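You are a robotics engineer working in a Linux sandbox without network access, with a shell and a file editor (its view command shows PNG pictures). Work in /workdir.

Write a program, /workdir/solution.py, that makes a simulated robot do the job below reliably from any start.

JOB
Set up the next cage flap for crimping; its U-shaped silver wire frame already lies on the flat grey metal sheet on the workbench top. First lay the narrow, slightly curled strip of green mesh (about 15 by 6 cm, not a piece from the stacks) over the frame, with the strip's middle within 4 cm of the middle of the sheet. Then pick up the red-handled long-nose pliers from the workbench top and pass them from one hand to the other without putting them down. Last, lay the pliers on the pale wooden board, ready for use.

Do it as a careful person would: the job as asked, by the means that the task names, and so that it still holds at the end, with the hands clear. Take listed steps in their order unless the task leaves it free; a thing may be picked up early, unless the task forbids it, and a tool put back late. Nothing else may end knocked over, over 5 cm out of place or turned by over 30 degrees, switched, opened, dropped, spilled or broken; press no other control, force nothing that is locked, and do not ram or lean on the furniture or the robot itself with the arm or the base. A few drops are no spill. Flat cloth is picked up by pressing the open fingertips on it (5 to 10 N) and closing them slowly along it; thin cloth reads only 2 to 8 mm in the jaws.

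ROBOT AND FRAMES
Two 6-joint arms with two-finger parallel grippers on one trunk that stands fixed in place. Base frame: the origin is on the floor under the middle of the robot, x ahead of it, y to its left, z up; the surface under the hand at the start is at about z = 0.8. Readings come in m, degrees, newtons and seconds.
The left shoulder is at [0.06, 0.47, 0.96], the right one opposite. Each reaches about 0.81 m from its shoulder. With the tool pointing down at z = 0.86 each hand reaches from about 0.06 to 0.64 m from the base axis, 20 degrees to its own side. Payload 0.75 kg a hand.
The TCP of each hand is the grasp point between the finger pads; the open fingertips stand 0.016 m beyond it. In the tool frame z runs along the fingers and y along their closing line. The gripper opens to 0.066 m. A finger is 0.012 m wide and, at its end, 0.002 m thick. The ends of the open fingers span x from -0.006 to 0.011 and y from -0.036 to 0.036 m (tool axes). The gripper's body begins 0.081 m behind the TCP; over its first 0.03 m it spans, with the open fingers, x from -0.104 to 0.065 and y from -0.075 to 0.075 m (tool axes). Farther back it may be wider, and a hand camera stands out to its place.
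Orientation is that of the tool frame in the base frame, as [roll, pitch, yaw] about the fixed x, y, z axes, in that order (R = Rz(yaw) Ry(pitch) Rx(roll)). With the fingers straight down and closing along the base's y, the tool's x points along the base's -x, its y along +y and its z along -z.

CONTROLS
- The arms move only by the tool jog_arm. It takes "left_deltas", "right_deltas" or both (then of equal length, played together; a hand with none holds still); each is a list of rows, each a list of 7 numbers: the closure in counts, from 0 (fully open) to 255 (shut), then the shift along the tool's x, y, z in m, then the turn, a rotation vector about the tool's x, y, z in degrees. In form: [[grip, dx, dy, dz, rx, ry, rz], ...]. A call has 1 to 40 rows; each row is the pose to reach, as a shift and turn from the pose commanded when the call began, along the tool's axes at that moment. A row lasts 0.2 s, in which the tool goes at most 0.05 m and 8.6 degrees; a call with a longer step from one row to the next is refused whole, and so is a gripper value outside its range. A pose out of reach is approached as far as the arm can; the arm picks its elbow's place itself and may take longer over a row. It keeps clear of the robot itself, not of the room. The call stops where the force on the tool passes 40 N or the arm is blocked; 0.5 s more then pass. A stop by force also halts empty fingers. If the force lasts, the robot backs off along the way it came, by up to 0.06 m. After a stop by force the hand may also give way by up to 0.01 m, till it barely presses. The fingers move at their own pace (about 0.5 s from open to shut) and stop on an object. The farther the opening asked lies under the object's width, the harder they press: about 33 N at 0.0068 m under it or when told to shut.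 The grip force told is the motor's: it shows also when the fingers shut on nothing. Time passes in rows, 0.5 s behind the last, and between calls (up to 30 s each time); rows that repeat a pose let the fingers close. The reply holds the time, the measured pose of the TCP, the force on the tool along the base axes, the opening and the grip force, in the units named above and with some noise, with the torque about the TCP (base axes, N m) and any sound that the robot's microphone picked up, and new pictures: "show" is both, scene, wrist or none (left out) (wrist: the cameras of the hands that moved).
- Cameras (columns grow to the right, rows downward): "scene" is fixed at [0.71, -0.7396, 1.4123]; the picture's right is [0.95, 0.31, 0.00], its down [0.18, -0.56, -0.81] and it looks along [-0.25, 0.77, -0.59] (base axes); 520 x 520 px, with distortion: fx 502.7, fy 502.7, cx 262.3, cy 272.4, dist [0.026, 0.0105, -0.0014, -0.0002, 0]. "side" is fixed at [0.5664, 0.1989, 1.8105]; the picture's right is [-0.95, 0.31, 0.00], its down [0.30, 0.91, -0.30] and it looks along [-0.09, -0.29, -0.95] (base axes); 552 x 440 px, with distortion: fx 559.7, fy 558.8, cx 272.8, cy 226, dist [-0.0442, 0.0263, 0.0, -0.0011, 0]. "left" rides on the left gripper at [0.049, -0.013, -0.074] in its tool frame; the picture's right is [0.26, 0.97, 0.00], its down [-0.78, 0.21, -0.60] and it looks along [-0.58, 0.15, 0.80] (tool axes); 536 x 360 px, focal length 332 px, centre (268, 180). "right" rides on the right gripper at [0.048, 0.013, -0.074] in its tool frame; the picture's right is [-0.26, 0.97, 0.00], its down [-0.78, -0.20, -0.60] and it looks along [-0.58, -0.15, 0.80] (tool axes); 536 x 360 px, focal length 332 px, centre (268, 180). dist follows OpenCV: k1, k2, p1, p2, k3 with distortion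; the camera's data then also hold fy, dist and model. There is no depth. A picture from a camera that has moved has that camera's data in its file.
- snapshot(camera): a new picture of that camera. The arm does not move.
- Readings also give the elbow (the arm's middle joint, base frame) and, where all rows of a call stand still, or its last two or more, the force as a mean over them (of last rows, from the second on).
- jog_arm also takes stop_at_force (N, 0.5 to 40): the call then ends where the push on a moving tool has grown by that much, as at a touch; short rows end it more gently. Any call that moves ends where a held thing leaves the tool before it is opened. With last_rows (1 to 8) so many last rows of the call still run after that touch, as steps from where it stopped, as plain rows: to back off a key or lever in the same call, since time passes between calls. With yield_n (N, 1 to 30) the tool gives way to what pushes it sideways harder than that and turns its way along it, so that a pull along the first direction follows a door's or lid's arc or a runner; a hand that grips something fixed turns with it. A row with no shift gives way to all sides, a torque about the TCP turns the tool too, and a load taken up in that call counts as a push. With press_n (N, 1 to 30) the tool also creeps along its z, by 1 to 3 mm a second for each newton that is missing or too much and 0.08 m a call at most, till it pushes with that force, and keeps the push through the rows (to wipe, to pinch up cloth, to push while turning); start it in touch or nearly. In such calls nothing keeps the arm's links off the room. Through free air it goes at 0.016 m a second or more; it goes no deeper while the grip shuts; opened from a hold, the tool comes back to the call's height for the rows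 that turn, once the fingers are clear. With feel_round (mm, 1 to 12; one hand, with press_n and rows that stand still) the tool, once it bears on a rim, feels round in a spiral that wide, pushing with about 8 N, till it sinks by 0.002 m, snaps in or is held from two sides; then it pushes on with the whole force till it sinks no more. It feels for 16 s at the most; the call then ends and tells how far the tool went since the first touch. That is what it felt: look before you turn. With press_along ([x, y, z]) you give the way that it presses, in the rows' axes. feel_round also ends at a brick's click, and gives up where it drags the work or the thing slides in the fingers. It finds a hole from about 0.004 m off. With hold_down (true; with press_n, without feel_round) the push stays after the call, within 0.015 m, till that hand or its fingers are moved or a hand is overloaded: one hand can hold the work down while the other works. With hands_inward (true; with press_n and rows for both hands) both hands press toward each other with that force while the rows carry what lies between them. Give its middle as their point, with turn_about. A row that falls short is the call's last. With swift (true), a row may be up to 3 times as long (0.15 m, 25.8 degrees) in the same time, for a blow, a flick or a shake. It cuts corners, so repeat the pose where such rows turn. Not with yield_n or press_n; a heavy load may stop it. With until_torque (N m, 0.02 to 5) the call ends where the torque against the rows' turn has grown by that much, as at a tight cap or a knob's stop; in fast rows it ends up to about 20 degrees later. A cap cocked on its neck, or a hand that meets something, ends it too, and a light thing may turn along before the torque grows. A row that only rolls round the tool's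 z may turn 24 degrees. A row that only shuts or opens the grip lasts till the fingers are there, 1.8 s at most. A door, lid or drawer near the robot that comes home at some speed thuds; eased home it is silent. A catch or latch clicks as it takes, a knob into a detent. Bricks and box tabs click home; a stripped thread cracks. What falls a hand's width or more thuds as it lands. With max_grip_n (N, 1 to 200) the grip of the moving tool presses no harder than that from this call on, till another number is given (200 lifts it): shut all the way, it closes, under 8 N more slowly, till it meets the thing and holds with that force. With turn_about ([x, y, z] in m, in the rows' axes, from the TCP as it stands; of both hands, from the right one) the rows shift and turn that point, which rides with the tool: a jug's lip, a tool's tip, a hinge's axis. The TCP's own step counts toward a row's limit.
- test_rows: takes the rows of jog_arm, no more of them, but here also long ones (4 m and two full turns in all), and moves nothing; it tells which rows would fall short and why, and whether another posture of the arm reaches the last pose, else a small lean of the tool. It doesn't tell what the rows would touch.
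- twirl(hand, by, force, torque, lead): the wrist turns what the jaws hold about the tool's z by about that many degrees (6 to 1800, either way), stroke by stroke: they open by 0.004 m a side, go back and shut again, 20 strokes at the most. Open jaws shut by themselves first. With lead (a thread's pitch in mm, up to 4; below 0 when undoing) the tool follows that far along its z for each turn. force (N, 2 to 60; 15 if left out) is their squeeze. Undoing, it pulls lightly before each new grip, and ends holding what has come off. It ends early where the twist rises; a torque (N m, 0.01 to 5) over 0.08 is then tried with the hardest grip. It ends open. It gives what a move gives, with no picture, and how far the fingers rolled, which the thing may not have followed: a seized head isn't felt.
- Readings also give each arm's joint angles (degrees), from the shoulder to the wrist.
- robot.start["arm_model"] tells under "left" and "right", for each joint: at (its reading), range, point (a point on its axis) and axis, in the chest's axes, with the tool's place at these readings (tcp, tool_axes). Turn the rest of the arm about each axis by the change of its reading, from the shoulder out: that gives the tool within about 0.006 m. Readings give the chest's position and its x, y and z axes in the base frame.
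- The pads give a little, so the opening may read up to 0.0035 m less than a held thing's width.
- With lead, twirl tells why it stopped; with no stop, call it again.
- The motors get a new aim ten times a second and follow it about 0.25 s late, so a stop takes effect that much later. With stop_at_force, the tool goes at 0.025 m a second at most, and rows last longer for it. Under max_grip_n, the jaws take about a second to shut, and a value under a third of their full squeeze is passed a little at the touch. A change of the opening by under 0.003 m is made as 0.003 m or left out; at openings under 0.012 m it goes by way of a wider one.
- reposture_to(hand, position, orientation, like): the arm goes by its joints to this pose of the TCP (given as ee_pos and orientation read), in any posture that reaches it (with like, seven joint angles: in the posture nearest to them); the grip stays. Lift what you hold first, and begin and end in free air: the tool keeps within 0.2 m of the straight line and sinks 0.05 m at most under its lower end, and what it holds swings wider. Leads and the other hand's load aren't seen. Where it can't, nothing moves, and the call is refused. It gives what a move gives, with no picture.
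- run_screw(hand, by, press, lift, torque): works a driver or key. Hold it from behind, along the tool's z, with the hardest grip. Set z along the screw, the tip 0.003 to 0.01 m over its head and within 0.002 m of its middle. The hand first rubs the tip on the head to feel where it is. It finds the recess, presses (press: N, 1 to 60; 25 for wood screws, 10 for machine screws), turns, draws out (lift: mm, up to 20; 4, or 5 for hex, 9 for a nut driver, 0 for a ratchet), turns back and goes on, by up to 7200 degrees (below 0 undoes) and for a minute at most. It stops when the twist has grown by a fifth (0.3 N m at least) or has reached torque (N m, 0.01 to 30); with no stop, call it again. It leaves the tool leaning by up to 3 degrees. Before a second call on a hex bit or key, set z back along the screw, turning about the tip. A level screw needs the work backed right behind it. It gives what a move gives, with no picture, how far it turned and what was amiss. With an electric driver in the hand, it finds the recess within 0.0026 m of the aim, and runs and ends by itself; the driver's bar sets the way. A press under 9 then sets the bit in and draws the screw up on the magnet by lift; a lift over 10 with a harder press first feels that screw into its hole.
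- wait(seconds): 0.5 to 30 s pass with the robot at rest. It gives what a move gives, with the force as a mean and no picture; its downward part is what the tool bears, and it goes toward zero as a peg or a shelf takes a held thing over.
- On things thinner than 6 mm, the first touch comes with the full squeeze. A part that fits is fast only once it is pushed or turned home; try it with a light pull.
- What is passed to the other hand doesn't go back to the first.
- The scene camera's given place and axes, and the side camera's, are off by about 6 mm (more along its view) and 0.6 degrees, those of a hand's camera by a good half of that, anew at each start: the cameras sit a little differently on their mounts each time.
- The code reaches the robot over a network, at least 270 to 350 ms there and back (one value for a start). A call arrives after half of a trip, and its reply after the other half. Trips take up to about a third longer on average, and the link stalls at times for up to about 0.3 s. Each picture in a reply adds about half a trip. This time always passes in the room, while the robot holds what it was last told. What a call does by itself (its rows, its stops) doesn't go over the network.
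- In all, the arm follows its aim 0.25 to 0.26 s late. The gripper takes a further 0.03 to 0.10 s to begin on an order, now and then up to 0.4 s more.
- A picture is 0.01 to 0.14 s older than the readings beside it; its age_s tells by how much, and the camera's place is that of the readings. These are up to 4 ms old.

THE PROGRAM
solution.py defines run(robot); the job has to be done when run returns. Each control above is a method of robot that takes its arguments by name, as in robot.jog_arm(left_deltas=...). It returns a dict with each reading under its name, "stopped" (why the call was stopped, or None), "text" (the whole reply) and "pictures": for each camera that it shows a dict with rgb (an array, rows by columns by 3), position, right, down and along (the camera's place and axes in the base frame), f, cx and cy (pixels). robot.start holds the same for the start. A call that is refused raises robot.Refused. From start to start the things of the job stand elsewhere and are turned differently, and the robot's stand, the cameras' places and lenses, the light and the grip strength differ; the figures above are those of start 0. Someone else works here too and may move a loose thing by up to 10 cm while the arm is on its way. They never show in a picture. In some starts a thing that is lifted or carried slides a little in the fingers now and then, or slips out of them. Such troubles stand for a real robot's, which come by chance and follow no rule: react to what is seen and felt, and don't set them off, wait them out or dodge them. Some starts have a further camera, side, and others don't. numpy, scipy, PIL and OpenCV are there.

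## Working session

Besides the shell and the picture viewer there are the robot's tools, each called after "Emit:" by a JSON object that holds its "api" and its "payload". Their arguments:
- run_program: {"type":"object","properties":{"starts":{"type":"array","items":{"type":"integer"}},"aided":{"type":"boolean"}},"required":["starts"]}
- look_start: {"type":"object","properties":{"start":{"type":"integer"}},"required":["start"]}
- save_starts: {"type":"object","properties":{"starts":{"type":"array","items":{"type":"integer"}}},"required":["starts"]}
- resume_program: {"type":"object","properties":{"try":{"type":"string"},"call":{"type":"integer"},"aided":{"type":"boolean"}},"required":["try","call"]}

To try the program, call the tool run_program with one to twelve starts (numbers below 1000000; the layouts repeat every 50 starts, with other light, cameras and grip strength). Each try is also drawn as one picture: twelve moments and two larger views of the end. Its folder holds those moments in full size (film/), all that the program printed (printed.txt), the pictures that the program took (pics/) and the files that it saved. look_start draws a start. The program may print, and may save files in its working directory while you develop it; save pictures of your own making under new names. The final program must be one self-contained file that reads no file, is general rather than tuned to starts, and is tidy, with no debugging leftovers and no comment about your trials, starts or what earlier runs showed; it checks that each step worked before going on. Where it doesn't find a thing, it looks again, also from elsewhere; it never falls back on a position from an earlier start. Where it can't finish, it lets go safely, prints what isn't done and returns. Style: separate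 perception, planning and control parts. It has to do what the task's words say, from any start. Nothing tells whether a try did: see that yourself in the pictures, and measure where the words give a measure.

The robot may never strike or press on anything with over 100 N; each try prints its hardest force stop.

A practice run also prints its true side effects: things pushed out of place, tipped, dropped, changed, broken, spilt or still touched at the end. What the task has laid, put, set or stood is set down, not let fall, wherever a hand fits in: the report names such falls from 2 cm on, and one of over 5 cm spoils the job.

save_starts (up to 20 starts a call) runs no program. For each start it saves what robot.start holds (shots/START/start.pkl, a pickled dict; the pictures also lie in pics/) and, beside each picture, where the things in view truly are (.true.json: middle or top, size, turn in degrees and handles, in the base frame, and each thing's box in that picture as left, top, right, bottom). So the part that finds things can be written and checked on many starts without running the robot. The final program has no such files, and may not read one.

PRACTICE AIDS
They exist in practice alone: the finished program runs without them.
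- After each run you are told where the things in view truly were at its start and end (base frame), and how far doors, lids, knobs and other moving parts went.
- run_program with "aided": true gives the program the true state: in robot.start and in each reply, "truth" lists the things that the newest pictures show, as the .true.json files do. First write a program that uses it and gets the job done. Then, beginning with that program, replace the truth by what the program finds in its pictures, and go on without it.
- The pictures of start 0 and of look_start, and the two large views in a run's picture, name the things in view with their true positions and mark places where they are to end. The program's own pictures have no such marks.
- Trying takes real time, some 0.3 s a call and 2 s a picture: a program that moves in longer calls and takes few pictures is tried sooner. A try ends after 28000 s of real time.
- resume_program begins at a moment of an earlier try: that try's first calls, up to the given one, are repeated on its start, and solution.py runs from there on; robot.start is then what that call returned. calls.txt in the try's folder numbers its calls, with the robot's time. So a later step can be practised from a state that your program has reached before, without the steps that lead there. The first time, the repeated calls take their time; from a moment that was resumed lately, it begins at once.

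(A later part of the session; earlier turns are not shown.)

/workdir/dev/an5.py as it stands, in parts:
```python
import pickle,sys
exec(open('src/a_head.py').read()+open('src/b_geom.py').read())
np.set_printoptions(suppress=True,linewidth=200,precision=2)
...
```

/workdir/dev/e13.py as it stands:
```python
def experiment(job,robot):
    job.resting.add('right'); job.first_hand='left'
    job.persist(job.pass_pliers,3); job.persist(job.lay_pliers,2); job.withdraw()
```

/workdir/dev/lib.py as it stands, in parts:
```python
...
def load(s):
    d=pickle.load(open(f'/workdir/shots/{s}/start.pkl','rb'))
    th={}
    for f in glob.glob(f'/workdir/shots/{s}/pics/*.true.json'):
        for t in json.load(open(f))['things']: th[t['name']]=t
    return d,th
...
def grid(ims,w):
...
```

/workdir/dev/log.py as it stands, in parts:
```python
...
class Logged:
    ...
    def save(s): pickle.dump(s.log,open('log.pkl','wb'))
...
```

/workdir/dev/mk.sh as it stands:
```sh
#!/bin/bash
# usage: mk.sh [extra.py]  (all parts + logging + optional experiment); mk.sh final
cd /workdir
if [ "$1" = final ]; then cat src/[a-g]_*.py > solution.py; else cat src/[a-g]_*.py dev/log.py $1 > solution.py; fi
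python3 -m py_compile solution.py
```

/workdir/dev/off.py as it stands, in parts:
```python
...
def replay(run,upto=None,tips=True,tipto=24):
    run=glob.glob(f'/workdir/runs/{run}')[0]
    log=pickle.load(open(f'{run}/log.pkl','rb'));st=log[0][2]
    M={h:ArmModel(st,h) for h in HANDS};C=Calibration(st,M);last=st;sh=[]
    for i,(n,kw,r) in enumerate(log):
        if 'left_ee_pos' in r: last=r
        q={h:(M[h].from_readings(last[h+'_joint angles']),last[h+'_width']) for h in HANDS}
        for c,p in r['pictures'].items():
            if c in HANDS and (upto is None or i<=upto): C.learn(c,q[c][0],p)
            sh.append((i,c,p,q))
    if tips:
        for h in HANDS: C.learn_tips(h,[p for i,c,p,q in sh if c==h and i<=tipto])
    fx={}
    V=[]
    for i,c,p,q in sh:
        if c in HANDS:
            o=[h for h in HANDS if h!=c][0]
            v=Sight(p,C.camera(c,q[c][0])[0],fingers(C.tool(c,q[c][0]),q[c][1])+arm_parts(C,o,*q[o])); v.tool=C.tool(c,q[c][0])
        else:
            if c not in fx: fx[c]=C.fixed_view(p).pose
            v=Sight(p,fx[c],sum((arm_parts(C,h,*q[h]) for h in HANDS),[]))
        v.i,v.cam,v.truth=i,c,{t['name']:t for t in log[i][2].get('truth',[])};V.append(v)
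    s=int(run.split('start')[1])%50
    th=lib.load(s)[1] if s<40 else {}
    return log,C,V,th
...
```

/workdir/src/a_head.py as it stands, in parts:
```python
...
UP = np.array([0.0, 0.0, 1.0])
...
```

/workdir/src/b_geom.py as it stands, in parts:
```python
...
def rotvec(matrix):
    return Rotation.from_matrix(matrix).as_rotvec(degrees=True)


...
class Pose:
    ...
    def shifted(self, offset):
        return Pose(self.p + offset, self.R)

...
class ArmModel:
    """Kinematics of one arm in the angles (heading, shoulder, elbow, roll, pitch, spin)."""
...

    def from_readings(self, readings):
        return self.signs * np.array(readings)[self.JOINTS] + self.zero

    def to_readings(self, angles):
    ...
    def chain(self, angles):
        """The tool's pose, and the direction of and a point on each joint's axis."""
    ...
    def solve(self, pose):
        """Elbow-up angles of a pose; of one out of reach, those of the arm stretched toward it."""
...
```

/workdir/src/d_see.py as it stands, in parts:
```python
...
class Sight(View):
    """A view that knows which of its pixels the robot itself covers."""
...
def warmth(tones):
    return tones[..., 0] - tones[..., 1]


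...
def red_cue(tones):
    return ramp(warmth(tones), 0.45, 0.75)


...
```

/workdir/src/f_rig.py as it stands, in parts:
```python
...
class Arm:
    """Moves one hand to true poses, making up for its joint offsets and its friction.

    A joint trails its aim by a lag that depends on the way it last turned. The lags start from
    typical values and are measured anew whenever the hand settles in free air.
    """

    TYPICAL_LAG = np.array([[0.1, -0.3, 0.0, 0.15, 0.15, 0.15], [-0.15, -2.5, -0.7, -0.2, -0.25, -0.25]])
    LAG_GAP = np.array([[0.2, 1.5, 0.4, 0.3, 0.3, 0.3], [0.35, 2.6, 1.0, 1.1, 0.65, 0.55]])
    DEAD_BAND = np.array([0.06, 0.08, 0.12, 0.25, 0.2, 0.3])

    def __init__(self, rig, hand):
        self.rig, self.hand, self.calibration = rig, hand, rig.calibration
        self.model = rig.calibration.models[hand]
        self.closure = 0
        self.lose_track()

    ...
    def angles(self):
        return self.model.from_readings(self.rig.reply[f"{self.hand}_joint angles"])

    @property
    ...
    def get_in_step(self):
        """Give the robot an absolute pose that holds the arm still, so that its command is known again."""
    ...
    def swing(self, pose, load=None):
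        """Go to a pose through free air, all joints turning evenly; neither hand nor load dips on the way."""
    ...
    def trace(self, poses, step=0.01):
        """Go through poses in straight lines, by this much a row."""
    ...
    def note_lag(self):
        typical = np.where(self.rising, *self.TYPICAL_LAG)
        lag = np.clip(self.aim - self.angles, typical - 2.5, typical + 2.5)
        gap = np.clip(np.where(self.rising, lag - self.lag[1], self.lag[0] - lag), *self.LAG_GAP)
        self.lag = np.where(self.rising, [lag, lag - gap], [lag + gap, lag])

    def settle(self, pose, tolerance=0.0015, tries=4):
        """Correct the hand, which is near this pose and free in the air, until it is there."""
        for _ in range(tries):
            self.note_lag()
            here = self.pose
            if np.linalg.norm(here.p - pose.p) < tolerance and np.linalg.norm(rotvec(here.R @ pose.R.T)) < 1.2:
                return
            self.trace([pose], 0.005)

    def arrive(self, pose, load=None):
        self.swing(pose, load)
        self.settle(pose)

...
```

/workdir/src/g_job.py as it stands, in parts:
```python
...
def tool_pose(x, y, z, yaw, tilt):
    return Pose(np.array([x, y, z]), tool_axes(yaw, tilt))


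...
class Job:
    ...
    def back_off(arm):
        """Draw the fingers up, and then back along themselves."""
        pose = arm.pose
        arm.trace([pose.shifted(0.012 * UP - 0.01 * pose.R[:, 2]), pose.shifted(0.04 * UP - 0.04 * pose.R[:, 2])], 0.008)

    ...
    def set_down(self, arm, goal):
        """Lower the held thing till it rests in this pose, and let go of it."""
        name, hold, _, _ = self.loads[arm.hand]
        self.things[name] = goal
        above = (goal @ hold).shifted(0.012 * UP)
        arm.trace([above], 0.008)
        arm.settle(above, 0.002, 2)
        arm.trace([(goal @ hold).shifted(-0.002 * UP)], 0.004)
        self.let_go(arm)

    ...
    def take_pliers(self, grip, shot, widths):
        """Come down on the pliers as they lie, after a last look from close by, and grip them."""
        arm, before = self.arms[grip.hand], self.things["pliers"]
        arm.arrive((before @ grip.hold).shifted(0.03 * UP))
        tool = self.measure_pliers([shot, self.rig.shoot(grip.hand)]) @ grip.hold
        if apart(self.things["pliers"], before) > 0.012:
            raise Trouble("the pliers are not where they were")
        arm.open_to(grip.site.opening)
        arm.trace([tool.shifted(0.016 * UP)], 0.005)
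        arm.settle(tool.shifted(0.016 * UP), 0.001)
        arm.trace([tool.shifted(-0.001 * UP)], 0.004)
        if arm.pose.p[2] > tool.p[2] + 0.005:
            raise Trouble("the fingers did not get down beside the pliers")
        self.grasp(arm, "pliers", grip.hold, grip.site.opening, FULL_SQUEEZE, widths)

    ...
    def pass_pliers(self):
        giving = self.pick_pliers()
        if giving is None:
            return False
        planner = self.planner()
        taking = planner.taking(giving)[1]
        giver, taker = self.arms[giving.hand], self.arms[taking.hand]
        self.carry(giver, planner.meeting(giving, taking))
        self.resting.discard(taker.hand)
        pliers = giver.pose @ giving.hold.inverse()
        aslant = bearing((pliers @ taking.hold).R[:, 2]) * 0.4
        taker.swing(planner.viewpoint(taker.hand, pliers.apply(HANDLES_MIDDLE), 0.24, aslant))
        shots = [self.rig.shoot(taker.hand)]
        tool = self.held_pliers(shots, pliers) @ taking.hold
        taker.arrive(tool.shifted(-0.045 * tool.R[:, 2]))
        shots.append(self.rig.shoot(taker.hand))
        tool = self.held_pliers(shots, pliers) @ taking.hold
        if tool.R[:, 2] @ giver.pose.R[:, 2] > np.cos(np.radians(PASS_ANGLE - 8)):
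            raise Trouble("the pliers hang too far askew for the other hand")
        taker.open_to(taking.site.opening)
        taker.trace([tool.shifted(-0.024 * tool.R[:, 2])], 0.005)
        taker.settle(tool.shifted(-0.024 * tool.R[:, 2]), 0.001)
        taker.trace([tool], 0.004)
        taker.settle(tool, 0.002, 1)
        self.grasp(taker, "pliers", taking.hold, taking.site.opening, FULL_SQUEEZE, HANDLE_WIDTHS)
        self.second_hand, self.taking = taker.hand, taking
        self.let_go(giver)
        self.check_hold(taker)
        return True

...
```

Emit:
{"api": "resume_program", "payload": {"try": "022_start9", "call": 232, "aided": true}}

```text
start 9: the program ran to its end; ended at 493 s after 61 calls; force stops 0; side effects: nose pliers was dragged, not carried; picture: runs/024_start9/film.png
truly, at the start (base frame, m): curled fifteen by six centimetre mesh panel middle [0.384, -0.058, 0.807], turned 57.0 degrees; zinc sheet middle [0.41, -0.23, 0.801], turned -90.0 degrees; long-nose pliers middle [0.673, -0.04, 0.807], turned 136.0 degrees; cage base board middle [0.354, 0.159, 0.807], turned 96.0 degrees; wire frame middle [0.451, -0.209, 0.803], turned -90.0 degrees; bottle cap middle [0.589, -0.431, 0.995], turned -70.0 degrees; water bottle middle [0.589, -0.431, 0.899], turned -70.0 degrees
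truly, at the end (base frame, m): curled fifteen by six centimetre mesh panel middle [0.391, -0.237, 0.811], turned -13.0 degrees; zinc sheet middle [0.41, -0.23, 0.801], turned -90.0 degrees; long-nose pliers middle [0.617, 0.003, 0.807], turned 139.0 degrees; cage base board middle [0.354, 0.159, 0.807], turned 96.0 degrees; wire frame middle [0.451, -0.209, 0.803], turned -90.0 degrees; long-nose pliers handle middle [0.617, -0.028, 0.807], turned to -0.0 degrees (shut 0.0, open 30.0); spike stand middle [0.726, 0.133, 0.867], turned -90.0 degrees; bottle cap middle [0.589, -0.431, 0.995], turned -70.0 degrees; row of wire tips middle [0.742, 0.09, 0.83], turned to -0.0 degrees (shut 0.0, open 120.0); row of wire tips middle [0.742, 0.091, 0.826], turned to -0.0 degrees (shut 0.0, open 120.0); row of wire ends middle [0.742, 0.095, 0.83], turned to 0.0 degrees (shut 0.0, open 100.0); row of wire ends middle [0.742, 0.095, 0.832], turned to 0.0 degrees (shut 0.0, open 100.0); row of wire tips middle [0.742, 0.09, 0.824], turned to -0.0 degrees (shut 0.0, open 120.0); row of wire ends middle [0.742, 0.095, 0.826], turned to -0.0 degrees (shut 0.0, open 100.0); row of wire tips middle [0.743, 0.09, 0.828], turned to -0.0 degrees (shut 0.0, open 120.0); row of wire tips middle [0.742, 0.09, 0.818], turned to 0.0 degrees (shut 0.0, open 120.0)
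truly, parts that move: long-nose pliers handle turns from 0 (shut) to 30 (open) degrees: -0 at the start, -0 to -0 on the way, -0 at the end; row of wire tips turns from 0 (shut) to 120 (open) degrees: -0 at the start, -0 to -0 on the way, -0 at the end; row of wire tips turns from 0 (shut) to 120 (open) degrees: -0 at the start, -0 to -0 on the way, -0 at the end; row of wire tips turns from 0 (shut) to 120 (open) degrees: -0 at the start, -0 to -0 on the way, -0 at the end; row of wire ends turns from 0 (shut) to 100 (open) degrees: -0 at the start, -0 to -0 on the way, -0 at the end; row of wire tips turns from 0 (shut) to 120 (open) degrees: -0 at the start, -0 to -0 on the way, -0 at the end; row of wire ends turns from 0 (shut) to 100 (open) degrees: 0 at the start, 0 to 0 on the way, 0 at the end; row of wire ends turns from 0 (shut) to 100 (open) degrees: -0 at the start, -0 to -0 on the way, -0 at the end
0.63 e27 run0.3 [ 0.1 -0.1 -2.6] > [-1.5  1.6  2.1] > [-0.2 -0.5 -3.2] > [  2.4  -1.3 -11.6] [-0.13 -0.39 -1.1   0.    0.85  0.02]
0.63 e28 run0.7 [1.4 0.5 2.7] > [ 1.4  0.8 -1.2] > [ 1.4 -0.9 -1.7] > [-1.7 -0.2  3.6] [-0.13  0.01  0.5   0.6   0.05 -0.78]
0.6 e46 run0.3 [ 0.1 -0.4  2.6] > [-1.6  0.7  2.9] > [ 0.6 -0.3 -1.3] > [ 0.2  0.3 -0.6] [-0.01 -0.04  0.    0.27 -0.05  0.  ]
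0.6 e47 run0.7 [2.1 0.1 1.1] > [-0.3 -0.9 -0.1] > [-1.1 -0.2 -1.1] > [-0.6  1.2  2.6] [ 0.09  0.16  0.1   0.07 -0.05 -0.5 ]
0.55 e24 run0.3 [0.3 2.2 1.1] > [-1.7 -1.1 -2.2] > [0.5 1.6 1.5] > [ 0.3 -0.8 -3.7] [ 0.03 -0.23 -0.26 -0.14  0.12  0.32]
0.55 e25 run0.7 [-1.   3.3 12.2] > [-0.7 -0.6 -2.6] > [-0.7  0.8  0.5] > [-0.3 -3.  -3.3] [-0.07  0.27 -1.16 -0.24  0.22  0.22]
0.4 e39 run0.3 [-0.2  1.2  3.9] > [ 0.2  0.9 -1.7] > [-0.4  1.9  0.9] > [ 0.7 -1.7 -1.1] [-0.28 -0.11 -0.    0.32 -0.09 -0.06]
0.4 e39 run0.7 [-0.5 -2.2  4. ] > [-0.5 -0.9 -2.6] > [-0.2  1.6  1.8] > [ 0.8 -0.7 -2.1] [ 0.02 -0.41  0.4  -0.28 -0.49  0.04]
0.36 e60 run0.3 [-0.2  0.3  1.5] > [-0.5  0.3  0.1] > [ 0.4  0.2 -0.8] > [-1.  -0.4 -2.6] [-0.11 -0.25 -0.07 -0.03  0.17  0.28]
0.36 e59 run0.7 [-0.3  1.5  1.8] > [ 0.7  0.4 -0. ] > [-1.1  0.1  0.6] > [-1.3 -1.4 -2.2] [-0.11 -0.15 -0.17 -0.13 -0.03  0.08]
```

```bash
cd /workdir; cat > dev/e15.py <<'E'
def experiment(job,robot):
    arm=job.arms['left']; job.resting.add('right')
    arm.get_in_step(); job.back_off(arm)
    rec=[]
    def send(tag,aims):
        arm.send(aims); r=job.rig.reply; rec.append((tag,arm.aim.copy(),arm.angles,r['left_ft_force'],r['left_ft_torque'],r['time_s']))
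    for x,y,yaw,t in ((0.61,0.0,-27,51),(0.38,0.05,-30,5)):
        pose=tool_pose(x,y,0.87,yaw,t); arm.swing(pose); base=arm.aim.copy()
        amp=np.array([0.5,2.6,1.6,1.5,1.2,1.2])
        for rep in range(3):
            send('back',[base-amp]*3); send('fwd',[base-amp/2,base]); 
        send('still',[base]*3); send('still',[base]*3)
        step=np.array([0.05,0.1,0.1,0.1,0.1,0.1]); a=base.copy()
        for k in range(8): a=a+step; send('creep',[a])
        for k in range(14): a=a-2.5*step; send('rev',[a])
    pickle.dump(rec,open('rec.pkl','wb'))
E
python3 dev/res.py 020_start9 dev/e15.py
```

```text
(no output)
```

Emit:
{"api": "resume_program", "payload": {"try": "022_start9", "call": 232}}

```text
start 9: the program ran to its end; ended at 381 s after 7 calls; force stops 0; side effects: nose pliers was dragged, not carried; picture: runs/025_start9/film.png
truly, at the start (base frame, m): curled fifteen by six centimetre mesh panel middle [0.384, -0.058, 0.807], turned 57.0 degrees; zinc sheet middle [0.41, -0.23, 0.801], turned -90.0 degrees; long-nose pliers middle [0.673, -0.04, 0.807], turned 136.0 degrees; cage base board middle [0.354, 0.159, 0.807], turned 96.0 degrees; wire frame middle [0.451, -0.209, 0.803], turned -90.0 degrees; bottle cap middle [0.589, -0.431, 0.995], turned -70.0 degrees; water bottle middle [0.589, -0.431, 0.899], turned -70.0 degrees
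truly, at the end (base frame, m): curled fifteen by six centimetre mesh panel middle [0.391, -0.237, 0.811], turned -13.0 degrees; zinc sheet middle [0.41, -0.23, 0.801], turned -90.0 degrees; long-nose pliers middle [0.617, 0.003, 0.807], turned 139.0 degrees; cage base board middle [0.354, 0.159, 0.807], turned 96.0 degrees; long-nose pliers handle middle [0.617, -0.028, 0.807], turned to -0.0 degrees (shut 0.0, open 30.0); row of wire tips middle [0.742, 0.09, 0.83], turned to -0.0 degrees (shut 0.0, open 120.0); row of wire ends middle [0.742, 0.095, 0.832], turned to 0.0 degrees (shut 0.0, open 100.0); row of wire ends middle [0.742, 0.095, 0.83], turned to 0.0 degrees (shut 0.0, open 100.0); row of wire tips middle [0.743, 0.09, 0.828], turned to -0.0 degrees (shut 0.0, open 120.0); row of wire tips middle [0.742, 0.091, 0.826], turned to -0.0 degrees (shut 0.0, open 120.0); row of wire tips middle [0.742, 0.09, 0.824], turned to -0.0 degrees (shut 0.0, open 120.0); row of wire ends middle [0.742, 0.095, 0.826], turned to -0.0 degrees (shut 0.0, open 100.0); row of wire ends middle [0.742, 0.095, 0.822], turned to -0.0 degrees (shut 0.0, open 100.0); row of wire tips middle [0.742, 0.09, 0.818], turned to 0.0 degrees (shut 0.0, open 120.0); spike stand middle [0.726, 0.133, 0.867], turned -90.0 degrees; mesh square middle [0.741, 0.133, 0.848], turned -90.0 degrees
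truly, parts that move: long-nose pliers handle turns from 0 (shut) to 30 (open) degrees: -0 at the start, -0 to -0 on the way, -0 at the end; row of wire tips turns from 0 (shut) to 120 (open) degrees: -0 at the start, -0 to -0 on the way, -0 at the end; row of wire tips turns from 0 (shut) to 120 (open) degrees: -0 at the start, -0 to -0 on the way, -0 at the end; row of wire tips turns from 0 (shut) to 120 (open) degrees: -0 at the start, -0 to -0 on the way, -0 at the end; row of wire ends turns from 0 (shut) to 100 (open) degrees: -0 at the start, -0 to -0 on the way, -0 at the end; row of wire tips turns from 0 (shut) to 120 (open) degrees: -0 at the start, -0 to -0 on the way, -0 at the end; row of wire ends turns from 0 (shut) to 100 (open) degrees: 0 at the start, 0 to 0 on the way, 0 at the end; row of wire ends turns from 0 (shut) to 100 (open) degrees: -0 at the start, -0 to -0 on the way, -0 at the end
Traceback (most recent call last):
  File "solution.py", line 1580, in run
    try: _run(robot)
         ~~~~^^^^^^^
  File "solution.py", line 1593, in _run
    th={t['name']:t for t in truth(robot,None)}
                             ~~~~~^^^^^^^^^^^^
  File "solution.py", line 1601, in truth
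    out+=robot.snapshot(camera=c)['truth']
         ~~~~~~~~~~~~~~~~~~~~~~~~^^^^^^^^^
KeyError: 'truth'
```

```bash
cd /workdir; python3 - <<'E'
import pickle,numpy as np,glob
np.set_printoptions(suppress=True,linewidth=200,precision=2,floatmode='fixed',sign=' ')
rec=pickle.load(open(sorted(glob.glob('runs/025*/rec.pkl'))[0],'rb'))
last=rec[0][2]
for tag,aim,q,F,T,t in rec:
    print(f'{tag:5s} lag',aim-q,'dq',q-last); last=q
E
```

```text
Traceback (most recent call last):
  File "<stdin>", line 3, in <module>
IndexError: list index out of range
```

Emit:
{"api": "resume_program", "payload": {"try": "022_start9", "call": 232, "aided": true}}

```text
start 9: the program ran to its end; ended at 460 s after 73 calls; force stops 0; side effects: nose pliers was dragged, not carried; picture: runs/026_start9/film.png
truly, at the start (base frame, m): curled fifteen by six centimetre mesh panel middle [0.384, -0.058, 0.807], turned 57.0 degrees; zinc sheet middle [0.41, -0.23, 0.801], turned -90.0 degrees; long-nose pliers middle [0.673, -0.04, 0.807], turned 136.0 degrees; cage base board middle [0.354, 0.159, 0.807], turned 96.0 degrees; wire frame middle [0.451, -0.209, 0.803], turned -90.0 degrees; bottle cap middle [0.589, -0.431, 0.995], turned -70.0 degrees; water bottle middle [0.589, -0.431, 0.899], turned -70.0 degrees
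truly, at the end (base frame, m): curled fifteen by six centimetre mesh panel middle [0.391, -0.237, 0.811], turned -13.0 degrees; zinc sheet middle [0.41, -0.23, 0.801], turned -90.0 degrees; long-nose pliers middle [0.617, 0.003, 0.807], turned 139.0 degrees; cage base board middle [0.354, 0.159, 0.807], turned 96.0 degrees; wire frame middle [0.451, -0.209, 0.803], turned -90.0 degrees; long-nose pliers handle middle [0.617, -0.028, 0.807], turned to -0.0 degrees (shut 0.0, open 30.0); bottle cap middle [0.589, -0.431, 0.995], turned -70.0 degrees; row of wire tips middle [0.742, 0.09, 0.83], turned to -0.0 degrees (shut 0.0, open 120.0); spike stand middle [0.726, 0.133, 0.867], turned -90.0 degrees; row of wire ends middle [0.742, 0.095, 0.832], turned to 0.0 degrees (shut 0.0, open 100.0); row of wire ends middle [0.742, 0.095, 0.83], turned to 0.0 degrees (shut 0.0, open 100.0); row of wire tips middle [0.742, 0.091, 0.826], turned to -0.0 degrees (shut 0.0, open 120.0); row of wire tips middle [0.743, 0.09, 0.828], turned to -0.0 degrees (shut 0.0, open 120.0); row of wire tips middle [0.742, 0.09, 0.824], turned to -0.0 degrees (shut 0.0, open 120.0); row of wire ends middle [0.742, 0.095, 0.826], turned to -0.0 degrees (shut 0.0, open 100.0); row of wire ends middle [0.742, 0.095, 0.822], turned to -0.0 degrees (shut 0.0, open 100.0)
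truly, parts that move: long-nose pliers handle turns from 0 (shut) to 30 (open) degrees: -0 at the start, -0 to -0 on the way, -0 at the end; row of wire tips turns from 0 (shut) to 120 (open) degrees: -0 at the start, -0 to -0 on the way, -0 at the end; row of wire tips turns from 0 (shut) to 120 (open) degrees: -0 at the start, -0 to -0 on the way, -0 at the end; row of wire tips turns from 0 (shut) to 120 (open) degrees: -0 at the start, -0 to -0 on the way, -0 at the end; row of wire ends turns from 0 (shut) to 100 (open) degrees: -0 at the start, -0 to -0 on the way, -0 at the end; row of wire tips turns from 0 (shut) to 120 (open) degrees: -0 at the start, -0 to -0 on the way, -0 at the end; row of wire ends turns from 0 (shut) to 100 (open) degrees: 0 at the start, 0 to 0 on the way, 0 at the end; row of wire ends turns from 0 (shut) to 100 (open) degrees: -0 at the start, -0 to -0 on the way, -0 at the end
```

```bash
cd /workdir; python3 - <<'E'
import pickle,numpy as np,glob
np.set_printoptions(suppress=True,linewidth=200,precision=2,floatmode='fixed',sign=' ')
rec=pickle.load(open(sorted(glob.glob('runs/026*/rec.pkl'))[0],'rb'))
last=rec[0][2]
for tag,aim,q,F,T,t in rec:
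    print(f'{tag:5s} lag',aim-q,'dq',q-last); last=q
E
```

```text
back  lag [-0.14 -2.81  0.17  0.69 -0.72 -0.71] dq [ 0.00  0.00  0.00  0.00  0.00  0.00]
fwd   lag [ 0.26 -0.51  0.57  0.39 -0.32  0.19] dq [ 0.10  0.30  1.20  1.80  0.80  0.30]
back  lag [-0.14 -3.11 -0.63  0.19 -0.52 -0.21] dq [-0.10  0.00 -0.40 -1.30 -1.00 -0.80]
fwd   lag [ 0.16 -0.51 -0.43 -0.01  0.38  0.49] dq [ 0.20  0.00  1.40  1.70  0.30  0.50]
back  lag [-0.14 -3.11 -0.63  0.69 -0.42 -0.51] dq [-0.20  0.00 -1.40 -2.20 -0.40 -0.20]
fwd   lag [ 0.16 -0.41 -0.23 -0.11  0.08  0.39] dq [ 0.20 -0.10  1.20  2.30  0.70  0.30]
still lag [ 0.16 -0.51 -0.33 -0.41  0.08  0.49] dq [ 0.00  0.10  0.10  0.30  0.00 -0.10]
still lag [ 0.16 -0.51 -0.43 -0.41  0.08  0.49] dq [ 0.00  0.00  0.10  0.00  0.00  0.00]
creep lag [ 0.21 -0.41 -0.43 -0.31  0.18  0.59] dq [ 0.00  0.00  0.10  0.00  0.00  0.00]
creep lag [ 0.16 -0.41 -0.53 -0.41  0.28  0.39] dq [ 0.10  0.10  0.20  0.20  0.00  0.30]
creep lag [ 0.11 -0.31 -0.43  0.19  0.28  0.09] dq [ 0.10  0.00  0.00 -0.50  0.10  0.40]
creep lag [ 0.16 -0.41 -0.33  0.29  0.28 -0.31] dq [ 0.00  0.20  0.00  0.00  0.10  0.50]
creep lag [ 0.11 -0.31 -0.73  0.09  0.38 -0.01] dq [ 0.10  0.00  0.50  0.30  0.00 -0.20]
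creep lag [ 0.16 -0.41 -0.43  0.09 -0.12  0.09] dq [ 0.00  0.20 -0.20  0.10  0.60  0.00]
creep lag [ 0.21 -0.41 -0.43  0.49 -0.02 -0.21] dq [ 0.00  0.10  0.10 -0.30  0.00  0.40]
creep lag [ 0.16 -0.31 -0.33  0.49 -0.02 -0.31] dq [ 0.10  0.00  0.00  0.10  0.10  0.20]
rev   lag [ 0.04 -0.56 -0.78  0.14 -0.07 -0.36] dq [ 0.00  0.00  0.20  0.10 -0.20 -0.20]
rev   lag [ 0.01 -0.81 -0.83 -0.21 -0.22  0.19] dq [-0.10  0.00 -0.20  0.10 -0.10 -0.80]
rev   lag [-0.11 -1.16 -1.08 -0.26  0.33  0.24] dq [ 0.00  0.10  0.00 -0.20 -0.80 -0.30]
rev   lag [-0.14 -1.41 -1.13 -0.21 -0.12  0.19] dq [-0.10  0.00 -0.20 -0.30  0.20 -0.20]
rev   lag [-0.26 -1.66 -0.88  0.34 -0.27 -0.36] dq [ 0.00  0.00 -0.50 -0.80 -0.10  0.30]
rev   lag [-0.09 -1.91 -0.73 -0.31 -0.42  0.59] dq [-0.30  0.00 -0.40  0.40 -0.10 -1.20]
rev   lag [-0.11 -2.06 -0.88 -0.46 -0.17  0.34] dq [-0.10 -0.10 -0.10 -0.10 -0.50  0.00]
rev   lag [-0.14 -2.31 -0.83 -0.11 -0.32 -0.01] dq [-0.10  0.00 -0.30 -0.60 -0.10  0.10]
rev   lag [ 0.04 -2.56 -0.98 -0.86 -0.47  0.94] dq [-0.30  0.00 -0.10  0.50 -0.10 -1.20]
rev   lag [ 0.01 -2.81 -0.93 -0.21 -0.42  0.29] dq [-0.10  0.00 -0.30 -0.90 -0.30  0.40]
rev   lag [-0.01 -2.96 -1.18 -0.46 -0.07  0.44] dq [-0.10 -0.10  0.00  0.00 -0.60 -0.40]
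rev   lag [-0.04 -3.21 -0.73 -0.11 -0.32  0.49] dq [-0.10  0.00 -0.70 -0.60  0.00 -0.30]
rev   lag [ 0.04 -2.96 -0.98 -0.26 -0.27  0.34] dq [-0.20 -0.50  0.00 -0.10 -0.30 -0.10]
rev   lag [ 0.01 -3.01 -0.63 -0.21 -0.42  0.09] dq [-0.10 -0.20 -0.60 -0.30 -0.10  0.00]
back  lag [ 0.07 -2.57 -1.16 -0.18  0.16 -0.13] dq [ -8.70 -22.70  25.50 -25.90  39.50  14.60]
fwd   lag [ 0.47 -0.17 -0.26  0.02  0.46  0.67] dq [ 0.10  0.20  0.70  1.30  0.90  0.40]
back  lag [-0.03 -2.57 -0.86 -0.08  0.16  0.17] dq [ 0.00 -0.20 -1.00 -1.40 -0.90 -0.70]
fwd   lag [ 0.07 -0.07 -0.56  0.32  0.66  0.07] dq [ 0.40  0.10  1.30  1.10  0.70  1.30]
back  lag [-0.33 -2.87 -0.16  0.12 -0.64 -0.43] dq [-0.10  0.20 -2.00 -1.30  0.10 -0.70]
fwd   lag [ 0.17 -0.37  0.34  0.02  0.06  0.27] dq [ 0.00  0.10  1.10  1.60  0.50  0.50]
still lag [ 0.17 -0.47  0.24 -0.08 -0.04  0.27] dq [ 0.00  0.10  0.10  0.10  0.10  0.00]
still lag [ 0.17 -0.47  0.24 -0.08 -0.04  0.27] dq [ 0.00  0.00  0.00  0.00  0.00  0.00]
creep lag [ 0.22 -0.37 -0.16  0.02 -0.04  0.37] dq [ 0.00  0.00  0.50  0.00  0.10  0.00]
creep lag [ 0.27 -0.37 -0.06  0.12  0.06  0.47] dq [ 0.00  0.10  0.00  0.00  0.00  0.00]
creep lag [ 0.22 -0.47 -0.06  0.02 -0.24  0.17] dq [ 0.10  0.20  0.10  0.20  0.40  0.40]
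creep lag [ 0.27 -0.37  0.04  0.12 -0.14  0.27] dq [ 0.00  0.00  0.00  0.00  0.00  0.00]
creep lag [ 0.22 -0.27 -0.16  0.22  0.06  0.37] dq [ 0.10  0.00  0.30  0.00 -0.10  0.00]
creep lag [ 0.17 -0.37 -0.26  0.02 -0.14  0.37] dq [ 0.10  0.20  0.20  0.30  0.30  0.10]
creep lag [ 0.22 -0.27 -0.26  0.12  0.06  0.47] dq [ 0.00  0.00  0.10  0.00 -0.10  0.00]
creep lag [ 0.17 -0.27 -0.36  0.22  0.26  0.27] dq [ 0.10  0.10  0.20  0.00 -0.10  0.30]
rev   lag [ 0.05 -0.52 -0.61 -0.03 -0.09  0.02] dq [ 0.00  0.00  0.00  0.00  0.10  0.00]
rev   lag [-0.08 -0.77 -0.56  0.12 -0.34 -0.03] dq [ 0.00  0.00 -0.30 -0.40  0.00 -0.20]
rev   lag [-0.10 -1.02 -0.61 -0.03 -0.39 -0.18] dq [-0.10  0.00 -0.20 -0.10 -0.20 -0.10]
rev   lag [-0.03 -1.27 -0.86 -0.18 -0.24  0.17] dq [-0.20  0.00  0.00 -0.10 -0.40 -0.60]
rev   lag [-0.05 -1.52 -0.71 -0.03 -0.39  0.02] dq [-0.10  0.00 -0.40 -0.40 -0.10 -0.10]
rev   lag [-0.18 -1.77 -0.96  0.02  0.16 -0.23] dq [ 0.00  0.00  0.00 -0.30 -0.80  0.00]
rev   lag [-0.10 -2.02 -0.91 -0.03 -0.09  0.12] dq [-0.20  0.00 -0.30 -0.20  0.00 -0.60]
rev   lag [-0.03 -2.17 -0.96 -0.08 -0.04 -0.03] dq [-0.20 -0.10 -0.20 -0.20 -0.30 -0.10]
rev   lag [-0.05 -2.42 -0.81 -0.23 -0.29 -0.18] dq [-0.10  0.00 -0.40 -0.10  0.00 -0.10]
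rev   lag [-0.08 -2.67 -0.76 -0.08 -0.34  0.07] dq [-0.10  0.00 -0.30 -0.40 -0.20 -0.50]
rev   lag [-0.00 -2.72 -0.81 -0.23 -0.29 -0.08] dq [-0.20 -0.20 -0.20 -0.10 -0.30 -0.10]
rev   lag [-0.03 -2.87 -0.86 -0.08 -0.24 -0.23] dq [-0.10 -0.10 -0.20 -0.40 -0.30 -0.10]
rev   lag [-0.15 -3.02 -0.51 -0.13 -0.39  0.02] dq [ 0.00 -0.10 -0.60 -0.20 -0.10 -0.50]
rev   lag [-0.18 -3.07 -0.46  0.02 -0.44 -0.13] dq [-0.10 -0.20 -0.30 -0.40 -0.20 -0.10]
```

```bash
cd /workdir; cat > /tmp/a.py <<'E'
exec(open('dev/off.py').read())
np.set_printoptions(precision=2)
rec=pickle.load(open(sorted(glob.glob('runs/026*/rec.pkl'))[0],'rb'))
log=pickle.load(open('runs/026_start9/log.pkl','rb')); M=ArmModel(log[0][2],'left')
J=[r for n,kw,r in log if n=='jog_arm'][-60:]
for (tag,aim,q,F,T,t),r in zip(rec,J[:30]+J[30:]):
    pass
J={r['time_s']:r for n,kw,r in log if n=='jog_arm'}
for tag,aim,q,F,T,t in rec:
    if tag not in('creep','rev'): continue
    a=aim.copy(); a[1]=q[1]; A=M.pose(a); Q=M.pose(q); r=J[t]
    print(tag,'d',A.R.T@(Q.p-A.p)*1e3,A.R.T@rotvec(Q.R@A.R.T),'read-model',(np.array(r['left_ee_pos'])-Q.p)*1e3)
E
python3 /tmp/a.py
```

```text
creep d [ 3.17 -1.96  0.45] [ 0.06  0.18 -0.08] read-model [0.26 0.82 0.05]
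creep d [ 3.45 -1.32  0.8 ] [0.03 0.16 0.2 ] read-model [-0.17 -0.04  0.56]
creep d [ 3.2  -1.66  0.69] [ 0.24  0.26 -0.08] read-model [ 0.09  0.29 -0.52]
creep d [ 2.63 -2.54  0.34] [0.34 0.2  0.24] read-model [0.2  0.59 0.1 ]
creep d [ 5.2  -1.36  1.37] [0.2  0.43 0.18] read-model [ 0.24 -0.13  0.63]
creep d [ 4.25 -1.26  0.56] [-0.02  0.53  0.04] read-model [-0.14  0.2   0.07]
creep d [ 4.55 -2.65  0.43] [0.24 0.58 0.03] read-model [0.53 0.4  0.52]
creep d [ 3.63 -2.19  0.34] [0.23 0.49 0.08] read-model [ 0.27  0.47 -0.16]
rev d [6.68 0.54 1.65] [-0.14  0.84  0.46] read-model [ 0.15  0.7  -0.35]
rev d [7.02 1.78 1.81] [-0.41  0.88  0.2 ] read-model [ 0.52  0.56 -0.24]
rev d [7.19 2.53 2.67] [-0.23  0.68  0.17] read-model [0.24 0.31 0.84]
rev d [8.75 3.95 2.79] [-0.54  1.08  0.17] read-model [0.22 0.52 0.29]
rev d [7.41 4.76 2.52] [-0.48  1.13  0.1 ] read-model [-0.21 -0.19  0.55]
rev d [6.34 3.65 1.78] [-0.65  0.9  -0.21] read-model [0.16 0.1  1.18]
rev d [6.62 3.88 2.15] [-0.6   0.8   0.19] read-model [ 0.21  0.95 -0.73]
rev d [6.91 4.06 2.08] [-0.59  0.97  0.21] read-model [ 0.13  0.36 -0.17]
rev d [8.17 3.58 1.98] [-0.87  0.99  0.06] read-model [-0.17 -0.02 -0.04]
rev d [8.29 2.93 1.92] [-0.62  1.11  0.1 ] read-model [-0.08  0.28  0.28]
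rev d [9.   3.3  2.49] [-0.57  1.01  0.21] read-model [ 0.    0.1  -0.13]
rev d [6.37 2.89 1.6 ] [-0.51  0.88 -0.26] read-model [0.08 0.26 0.59]
rev d [8.3  2.65 1.95] [-0.55  1.03  0.11] read-model [ 0.46  0.59 -0.01]
rev d [5.88 2.52 1.27] [-0.55  0.83  0.23] read-model [ 0.19  0.41 -0.38]
creep d [ 1.83 -1.48  0.68] [-0.05  0.19 -0.16] read-model [0.08 0.04 0.11]
creep d [ 1.38 -2.58  0.18] [ 0.13  0.06 -0.25] read-model [0.35 0.44 0.53]
creep d [ 1.95 -1.39  0.19] [-0.1   0.28  0.04] read-model [-0.16 -0.12  0.7 ]
creep d [ 1.49 -2.48 -0.32] [ 0.08  0.14 -0.05] read-model [0.24 0.28 0.3 ]
creep d [ 1.79 -2.23  0.67] [ 0.16  0.19 -0.23] read-model [-0.21  0.1   0.26]
creep d [ 2.41 -0.71  1.17] [-0.14  0.37 -0.2 ] read-model [-0.17  0.02 -0.23]
creep d [ 2.12 -1.73  1.15] [ 0.03  0.23 -0.29] read-model [ 0.12 -0.11 -0.13]
creep d [ 1.94 -1.72  1.66] [ 0.16  0.18 -0.17] read-model [-0.02 -0.2   0.61]
rev d [3.43 1.16 2.92] [-0.33  0.62  0.06] read-model [-0.12 -0.38  0.53]
rev d [3.69 2.07 2.7 ] [-0.31  0.86 -0.07] read-model [ 0.04 -0.    0.32]
rev d [3.76 2.94 2.94] [-0.48  0.88  0.11] read-model [-0.28  0.21  0.13]
rev d [4.6  3.14 4.11] [-0.65  0.9  -0.11] read-model [0.14 0.24 0.04]
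rev d [4.44 2.85 3.39] [-0.54  0.96 -0.05] read-model [ 0.34 -0.06  0.32]
rev d [3.53 3.5  4.63] [-0.37  0.71  0.06] read-model [-0.19 -0.24  0.38]
rev d [4.27 3.36 4.35] [-0.5   0.87 -0.2 ] read-model [-0.35 -0.06  0.38]
rev d [4.6  2.98 4.57] [-0.54  0.84  0.04] read-model [ 0.32  0.76 -0.54]
rev d [4.27 3.69 3.83] [-0.72  0.86  0.22] read-model [-0.01  0.09  0.18]
rev d [4.28 3.47 3.59] [-0.61  0.92 -0.11] read-model [-0.15 -0.07  0.25]
rev d [4.47 3.37 3.81] [-0.72  0.86  0.17] read-model [0.45 0.43 0.12]
rev d [4.68 3.26 4.05] [-0.61  0.92  0.23] read-model [0.55 0.13 0.8 ]
rev d [2.72 3.74 2.38] [-0.57  0.71 -0.12] read-model [-0.42  0.08  0.01]
rev d [2.72 3.51 2.13] [-0.46  0.77 -0.06] read-model [-0.12  0.02  0.25]
```

```bash
cd /workdir; python3 - <<'E'
import re
p='src/f_rig.py'; s=open(p).read()
s=s.replace('''    TYPICAL_LAG = np.array([[0.1, -0.3, 0.0, 0.15, 0.15, 0.15], [-0.15, -2.5, -0.7, -0.2, -0.25, -0.25]])
    LAG_GAP = np.array([[0.2, 1.5, 0.4, 0.3, 0.3, 0.3], [0.35, 2.6, 1.0, 1.1, 0.65, 0.55]])''','''    TYPICAL_LAG = np.array([[0.1, -0.3, 0.0, 0.15, 0.15, 0.15], [-0.15, -2.6, -0.7, -0.2, -0.25, -0.25]])
    LAG_GAP = np.array([[0.2, 1.5, 0.4, 0.25, 0.3, 0.25], [0.35, 3.3, 0.9, 0.6, 0.55, 0.5]])''')
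s=s.replace('''        return self.model.from_readings(self.rig.reply[f"{self.hand}_joint angles"])
''','''        reply = self.rig.reply
        return self.model.from_readings(reply[f"{self.hand}_joint angles"], reply[f"{self.hand}_ee_pos"])
''')
s=s.replace('''    def settle(self, pose, tolerance=0.0015, tries=4):
        """Correct the hand, which is near this pose and free in the air, until it is there."""
        for _ in range(tries):
            self.note_lag()
            here = self.pose
            if np.linalg.norm(here.p - pose.p) < tolerance and np.linalg.norm(rotvec(here.R @ pose.R.T)) < 1.2:
                return
            self.trace([pose], 0.005)
''','''    def settle(self, pose, level=0.002, upright=0.005, tries=3):
        """Correct the hand, which is near this pose and free in the air, until it is within these tolerances."""
        for _ in range(tries):
            self.note_lag()
            here = self.pose
            miss, turn = here.p - pose.p, np.linalg.norm(rotvec(here.R @ pose.R.T))
            if np.linalg.norm(miss[:2]) < level and abs(miss[2]) < upright and turn < 1.5:
                return
            self.trace([pose.shifted(miss[2] * UP) if -upright < miss[2] < 0 else pose], 0.005)
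        self.note_lag()

    def lower_onto(self, pose):
        """Go down to a pose that lies on the bench, pressing lightly; tells whether the hand got there."""
        for depth in (0.003, 0.01):
            self.trace([pose.shifted(-depth * UP)], 0.004)
            if self.pose.p[2] < pose.p[2] + 0.003:
                break
        return self.pose.p[2] < pose.p[2] + 0.005
''')
open(p,'w').write(s)
p='src/b_geom.py'; s=open(p).read()
s=s.replace('''    def from_readings(self, readings):
        return self.signs * np.array(readings)[self.JOINTS] + self.zero
''','''    def from_readings(self, readings, position):
        """The angles from the joints' readings, refined by the finer reading of the tool's position."""
        angles = self.signs * np.array(readings)[self.JOINTS] + self.zero
        tool, axes, points = self.chain(angles)
        levers = np.radians(np.cross(axes, tool.p - points))
        return angles + levers @ np.linalg.solve(levers.T @ levers + 1e-6 * np.eye(3), position - tool.p)
''')
open(p,'w').write(s)
p='dev/off.py'; s=open(p).read()
s=s.replace("M[h].from_readings(last[h+'_joint angles'])","M[h].from_readings(last[h+'_joint angles'],last[h+'_ee_pos'])")
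open(p,'w').write(s)
p='src/g_job.py'; s=open(p).read()
s=s.replace('''        arm.settle(above, 0.002, 2)
''','''        arm.settle(above, 0.003, 0.004, 2)
''')
s=s.replace('''        arm.arrive((before @ grip.hold).shifted(0.03 * UP))
        tool = self.measure_pliers''','''        tool = before @ grip.hold
        arm.swing(tool.shifted(0.02 * UP - 0.03 * tool.R[:, 2]))
        tool = self.measure_pliers''')
s=s.replace('''        arm.trace([tool.shifted(0.016 * UP)], 0.005)
        arm.settle(tool.shifted(0.016 * UP), 0.001)
        arm.trace([tool.shifted(-0.001 * UP)], 0.004)
        if arm.pose.p[2] > tool.p[2] + 0.005:
            raise''','''        arm.trace([tool.shifted(0.02 * UP)], 0.005)
        arm.settle(tool.shifted(0.02 * UP), 0.0018, 0.004)
        if not arm.lower_onto(tool):
            raise''')
s=s.replace('''        taker.settle(tool.shifted(-0.024 * tool.R[:, 2]), 0.001)
        taker.trace([tool], 0.004)
        taker.settle(tool, 0.002, 1)''','''        taker.settle(tool.shifted(-0.024 * tool.R[:, 2]), 0.0015, 0.002)
        taker.trace([tool], 0.004)
        taker.settle(tool, 0.0025, 0.0025, 1)''')
open(p,'w').write(s)
E
python3 dev/res.py 020_start9 dev/e13.py
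```

```text
(no output)
```

Emit:
{"api": "resume_program", "payload": {"try": "022_start9", "call": 232, "aided": true}}

```text
start 9: the program ran to its end; ended at 429 s after 28 calls; force stops 0; side effects: nose pliers was dragged, not carried; picture: runs/027_start9/film.png
truly, at the start (base frame, m): curled fifteen by six centimetre mesh panel middle [0.384, -0.058, 0.807], turned 57.0 degrees; zinc sheet middle [0.41, -0.23, 0.801], turned -90.0 degrees; long-nose pliers middle [0.673, -0.04, 0.807], turned 136.0 degrees; cage base board middle [0.354, 0.159, 0.807], turned 96.0 degrees; wire frame middle [0.451, -0.209, 0.803], turned -90.0 degrees; bottle cap middle [0.589, -0.431, 0.995], turned -70.0 degrees; water bottle middle [0.589, -0.431, 0.899], turned -70.0 degrees
truly, at the end (base frame, m): curled fifteen by six centimetre mesh panel middle [0.391, -0.237, 0.811], turned -13.0 degrees; zinc sheet middle [0.41, -0.23, 0.801], turned -90.0 degrees; long-nose pliers middle [0.617, 0.003, 0.807], turned 139.0 degrees; cage base board middle [0.354, 0.159, 0.807], turned 96.0 degrees; wire frame middle [0.451, -0.209, 0.803], turned -90.0 degrees; bottle cap middle [0.589, -0.431, 0.995], turned -70.0 degrees; water bottle middle [0.589, -0.431, 0.899], turned -70.0 degrees
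truly, parts that move: long-nose pliers handle turns from 0 (shut) to 30 (open) degrees: -0 at the start, -0 to -0 on the way, -0 at the end; row of wire tips turns from 0 (shut) to 120 (open) degrees: -0 at the start, -0 to -0 on the way, -0 at the end; row of wire tips turns from 0 (shut) to 120 (open) degrees: -0 at the start, -0 to -0 on the way, -0 at the end; row of wire tips turns from 0 (shut) to 120 (open) degrees: -0 at the start, -0 to -0 on the way, -0 at the end; row of wire ends turns from 0 (shut) to 100 (open) degrees: -0 at the start, -0 to -0 on the way, -0 at the end; row of wire tips turns from 0 (shut) to 120 (open) degrees: -0 at the start, -0 to -0 on the way, -0 at the end; row of wire ends turns from 0 (shut) to 100 (open) degrees: 0 at the start, 0 to 0 on the way, 0 at the end; row of wire ends turns from 0 (shut) to 100 (open) degrees: -0 at the start, -0 to -0 on the way, -0 at the end
Trying again: the pliers' handles did not show where they were expected.
Trying again: the pliers' handles did not show where they were expected.
Trying again: the pliers' handles did not show where they were expected.
Traceback (most recent call last):
  File "solution.py", line 1595, in run
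    try: _run(robot)
         ~~~~^^^^^^^
  File "solution.py", line 1612, in _run
    experiment(job,robot)
    ~~~~~~~~~~^^^^^^^^^^^
  File "solution.py", line 1626, in experiment
    job.persist(job.pass_pliers,3); job.persist(job.lay_pliers,2); job.withdraw()
    ~~~~~~~~~~~^^^^^^^^^^^^^^^^^^^
  File "solution.py", line 1293, in persist
    raise Trouble(reason)
<run_path>.Trouble: the pliers' handles did not show where they were expected
```

```bash
cd /workdir; cut -c1-150 runs/027_start9/notes.txt | head -70
```

```text
9 pliers_move . -> <[l NECK t51 k0.0] None> 
11 swing (0.534,0.041,0.890 y139 t30) -> None err [ 0.7 -0.3  0.6] dz -0.9 0.4 F [-16.7, 16.5, -0.6] e50 p46
12 search [1] . -> <(0.594,0.008,0.807 y138 t0) 0.7604> red_cue
12 measure_pliers [1] -> (0.591,0.009,0.807 y139 t0) 
12 pliers_move . -> <[l NECK t51 k0.0] None> 
13 swing (0.607,0.005,0.857 y153 t51) -> None err [1.  2.5 0.7] dz -1.2 0.7 F [-16.3, 17.1, 5.3] e40 p28
14 measure_pliers [2] RAISED the pliers' handles did not show where they were expected
15 trace [2] 0.008 -> None err [1.9 0.4 3.2] dz -3.5 0.2 F [17.6, -17.0, -6.4] e51 p29
16 swing (0.220,0.380,1.080 y180 t10) -> None err [ 1.2  1.7 -5.3] dz 5.4 2.5 F [8.1, -6.3, 5.6] e101 p104
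16 pliers_move . -> <[l NECK t51 k0.0] None> 
17 swing (0.533,0.039,0.890 y139 t30) -> None err [7.4 0.  7.7] dz -10.3 1.3 F [-14.8, 16.0, 2.8] e49 p47
18 search [1] . -> <(0.593,0.009,0.807 y138 t0) 0.7721> red_cue
18 measure_pliers [1] -> (0.592,0.010,0.807 y139 t0) 
18 pliers_move . -> <[l NECK t51 k0.0] None> 
19 swing (0.608,0.005,0.857 y153 t51) -> None err [ 2.9 -0.   0.7] dz -2.7 0.5 F [-14.5, 17.4, 5.3] e40 p27
20 measure_pliers [2] RAISED the pliers' handles did not show where they were expected
21 trace [2] 0.008 -> None err [11.1  1.   8.6] dz -14.0 1.0 F [18.3, -17.7, -6.4] e51 p28
22 swing (0.220,0.380,1.080 y180 t10) -> None err [ 1.2 -0.5 -3.2] dz 3.3 1.1 F [10.2, -6.6, 5.8] e101 p104
22 pliers_move . -> <[l NECK t51 k0.0] None> 
23 swing (0.533,0.040,0.890 y139 t30) -> None err [6.  2.6 6.6] dz -8.7 1.1 F [-15.0, 14.5, 1.0] e50 p47
24 search [1] . -> <(0.592,0.008,0.807 y140 t0) 0.7422> red_cue
24 measure_pliers [1] -> (0.591,0.010,0.807 y139 t0) 
24 pliers_move . -> <[l NECK t51 k0.0] None> 
25 swing (0.607,0.005,0.857 y153 t51) -> None err [-0.5  0.2  0.2] dz 0.2 0.3 F [-8.3, 8.2, 4.7] e40 p26
26 measure_pliers [2] RAISED the pliers' handles did not show where they were expected
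27 trace [2] 0.008 -> None err [12.8  0.5  9.6] dz -16.0 1.5 F [18.2, -17.0, -5.2] e51 p28
28 swing (0.220,0.380,1.080 y180 t10) -> None err [ 0.6 -1.1 -4.7] dz 4.7 1.1 F [9.4, -8.0, 5.6] e101 p105
```

```bash
cd /workdir; cat > /tmp/a.py <<'E'
exec(open('dev/off.py').read())
log=pickle.load(open('runs/027_start9/log.pkl','rb'))
ims=[]
for i in (12,14):
    p=log[i][2]['pictures']['left']; s=Sight(p,None,[])
    w=np.clip(warmth(s.tones)*200+50,0,255).astype(np.uint8); w2=np.clip((s.tones[...,2]-s.tones[...,1])*200+128,0,255).astype(np.uint8)
    ims+=[p['rgb'],np.dstack([(red_cue(s.tones)*255).astype(np.uint8)]*3),np.dstack([w2]*3)]
lib.save('m1.png',lib.grid(ims,3))
E
python3 /tmp/a.py
```

```text
(no output)
```

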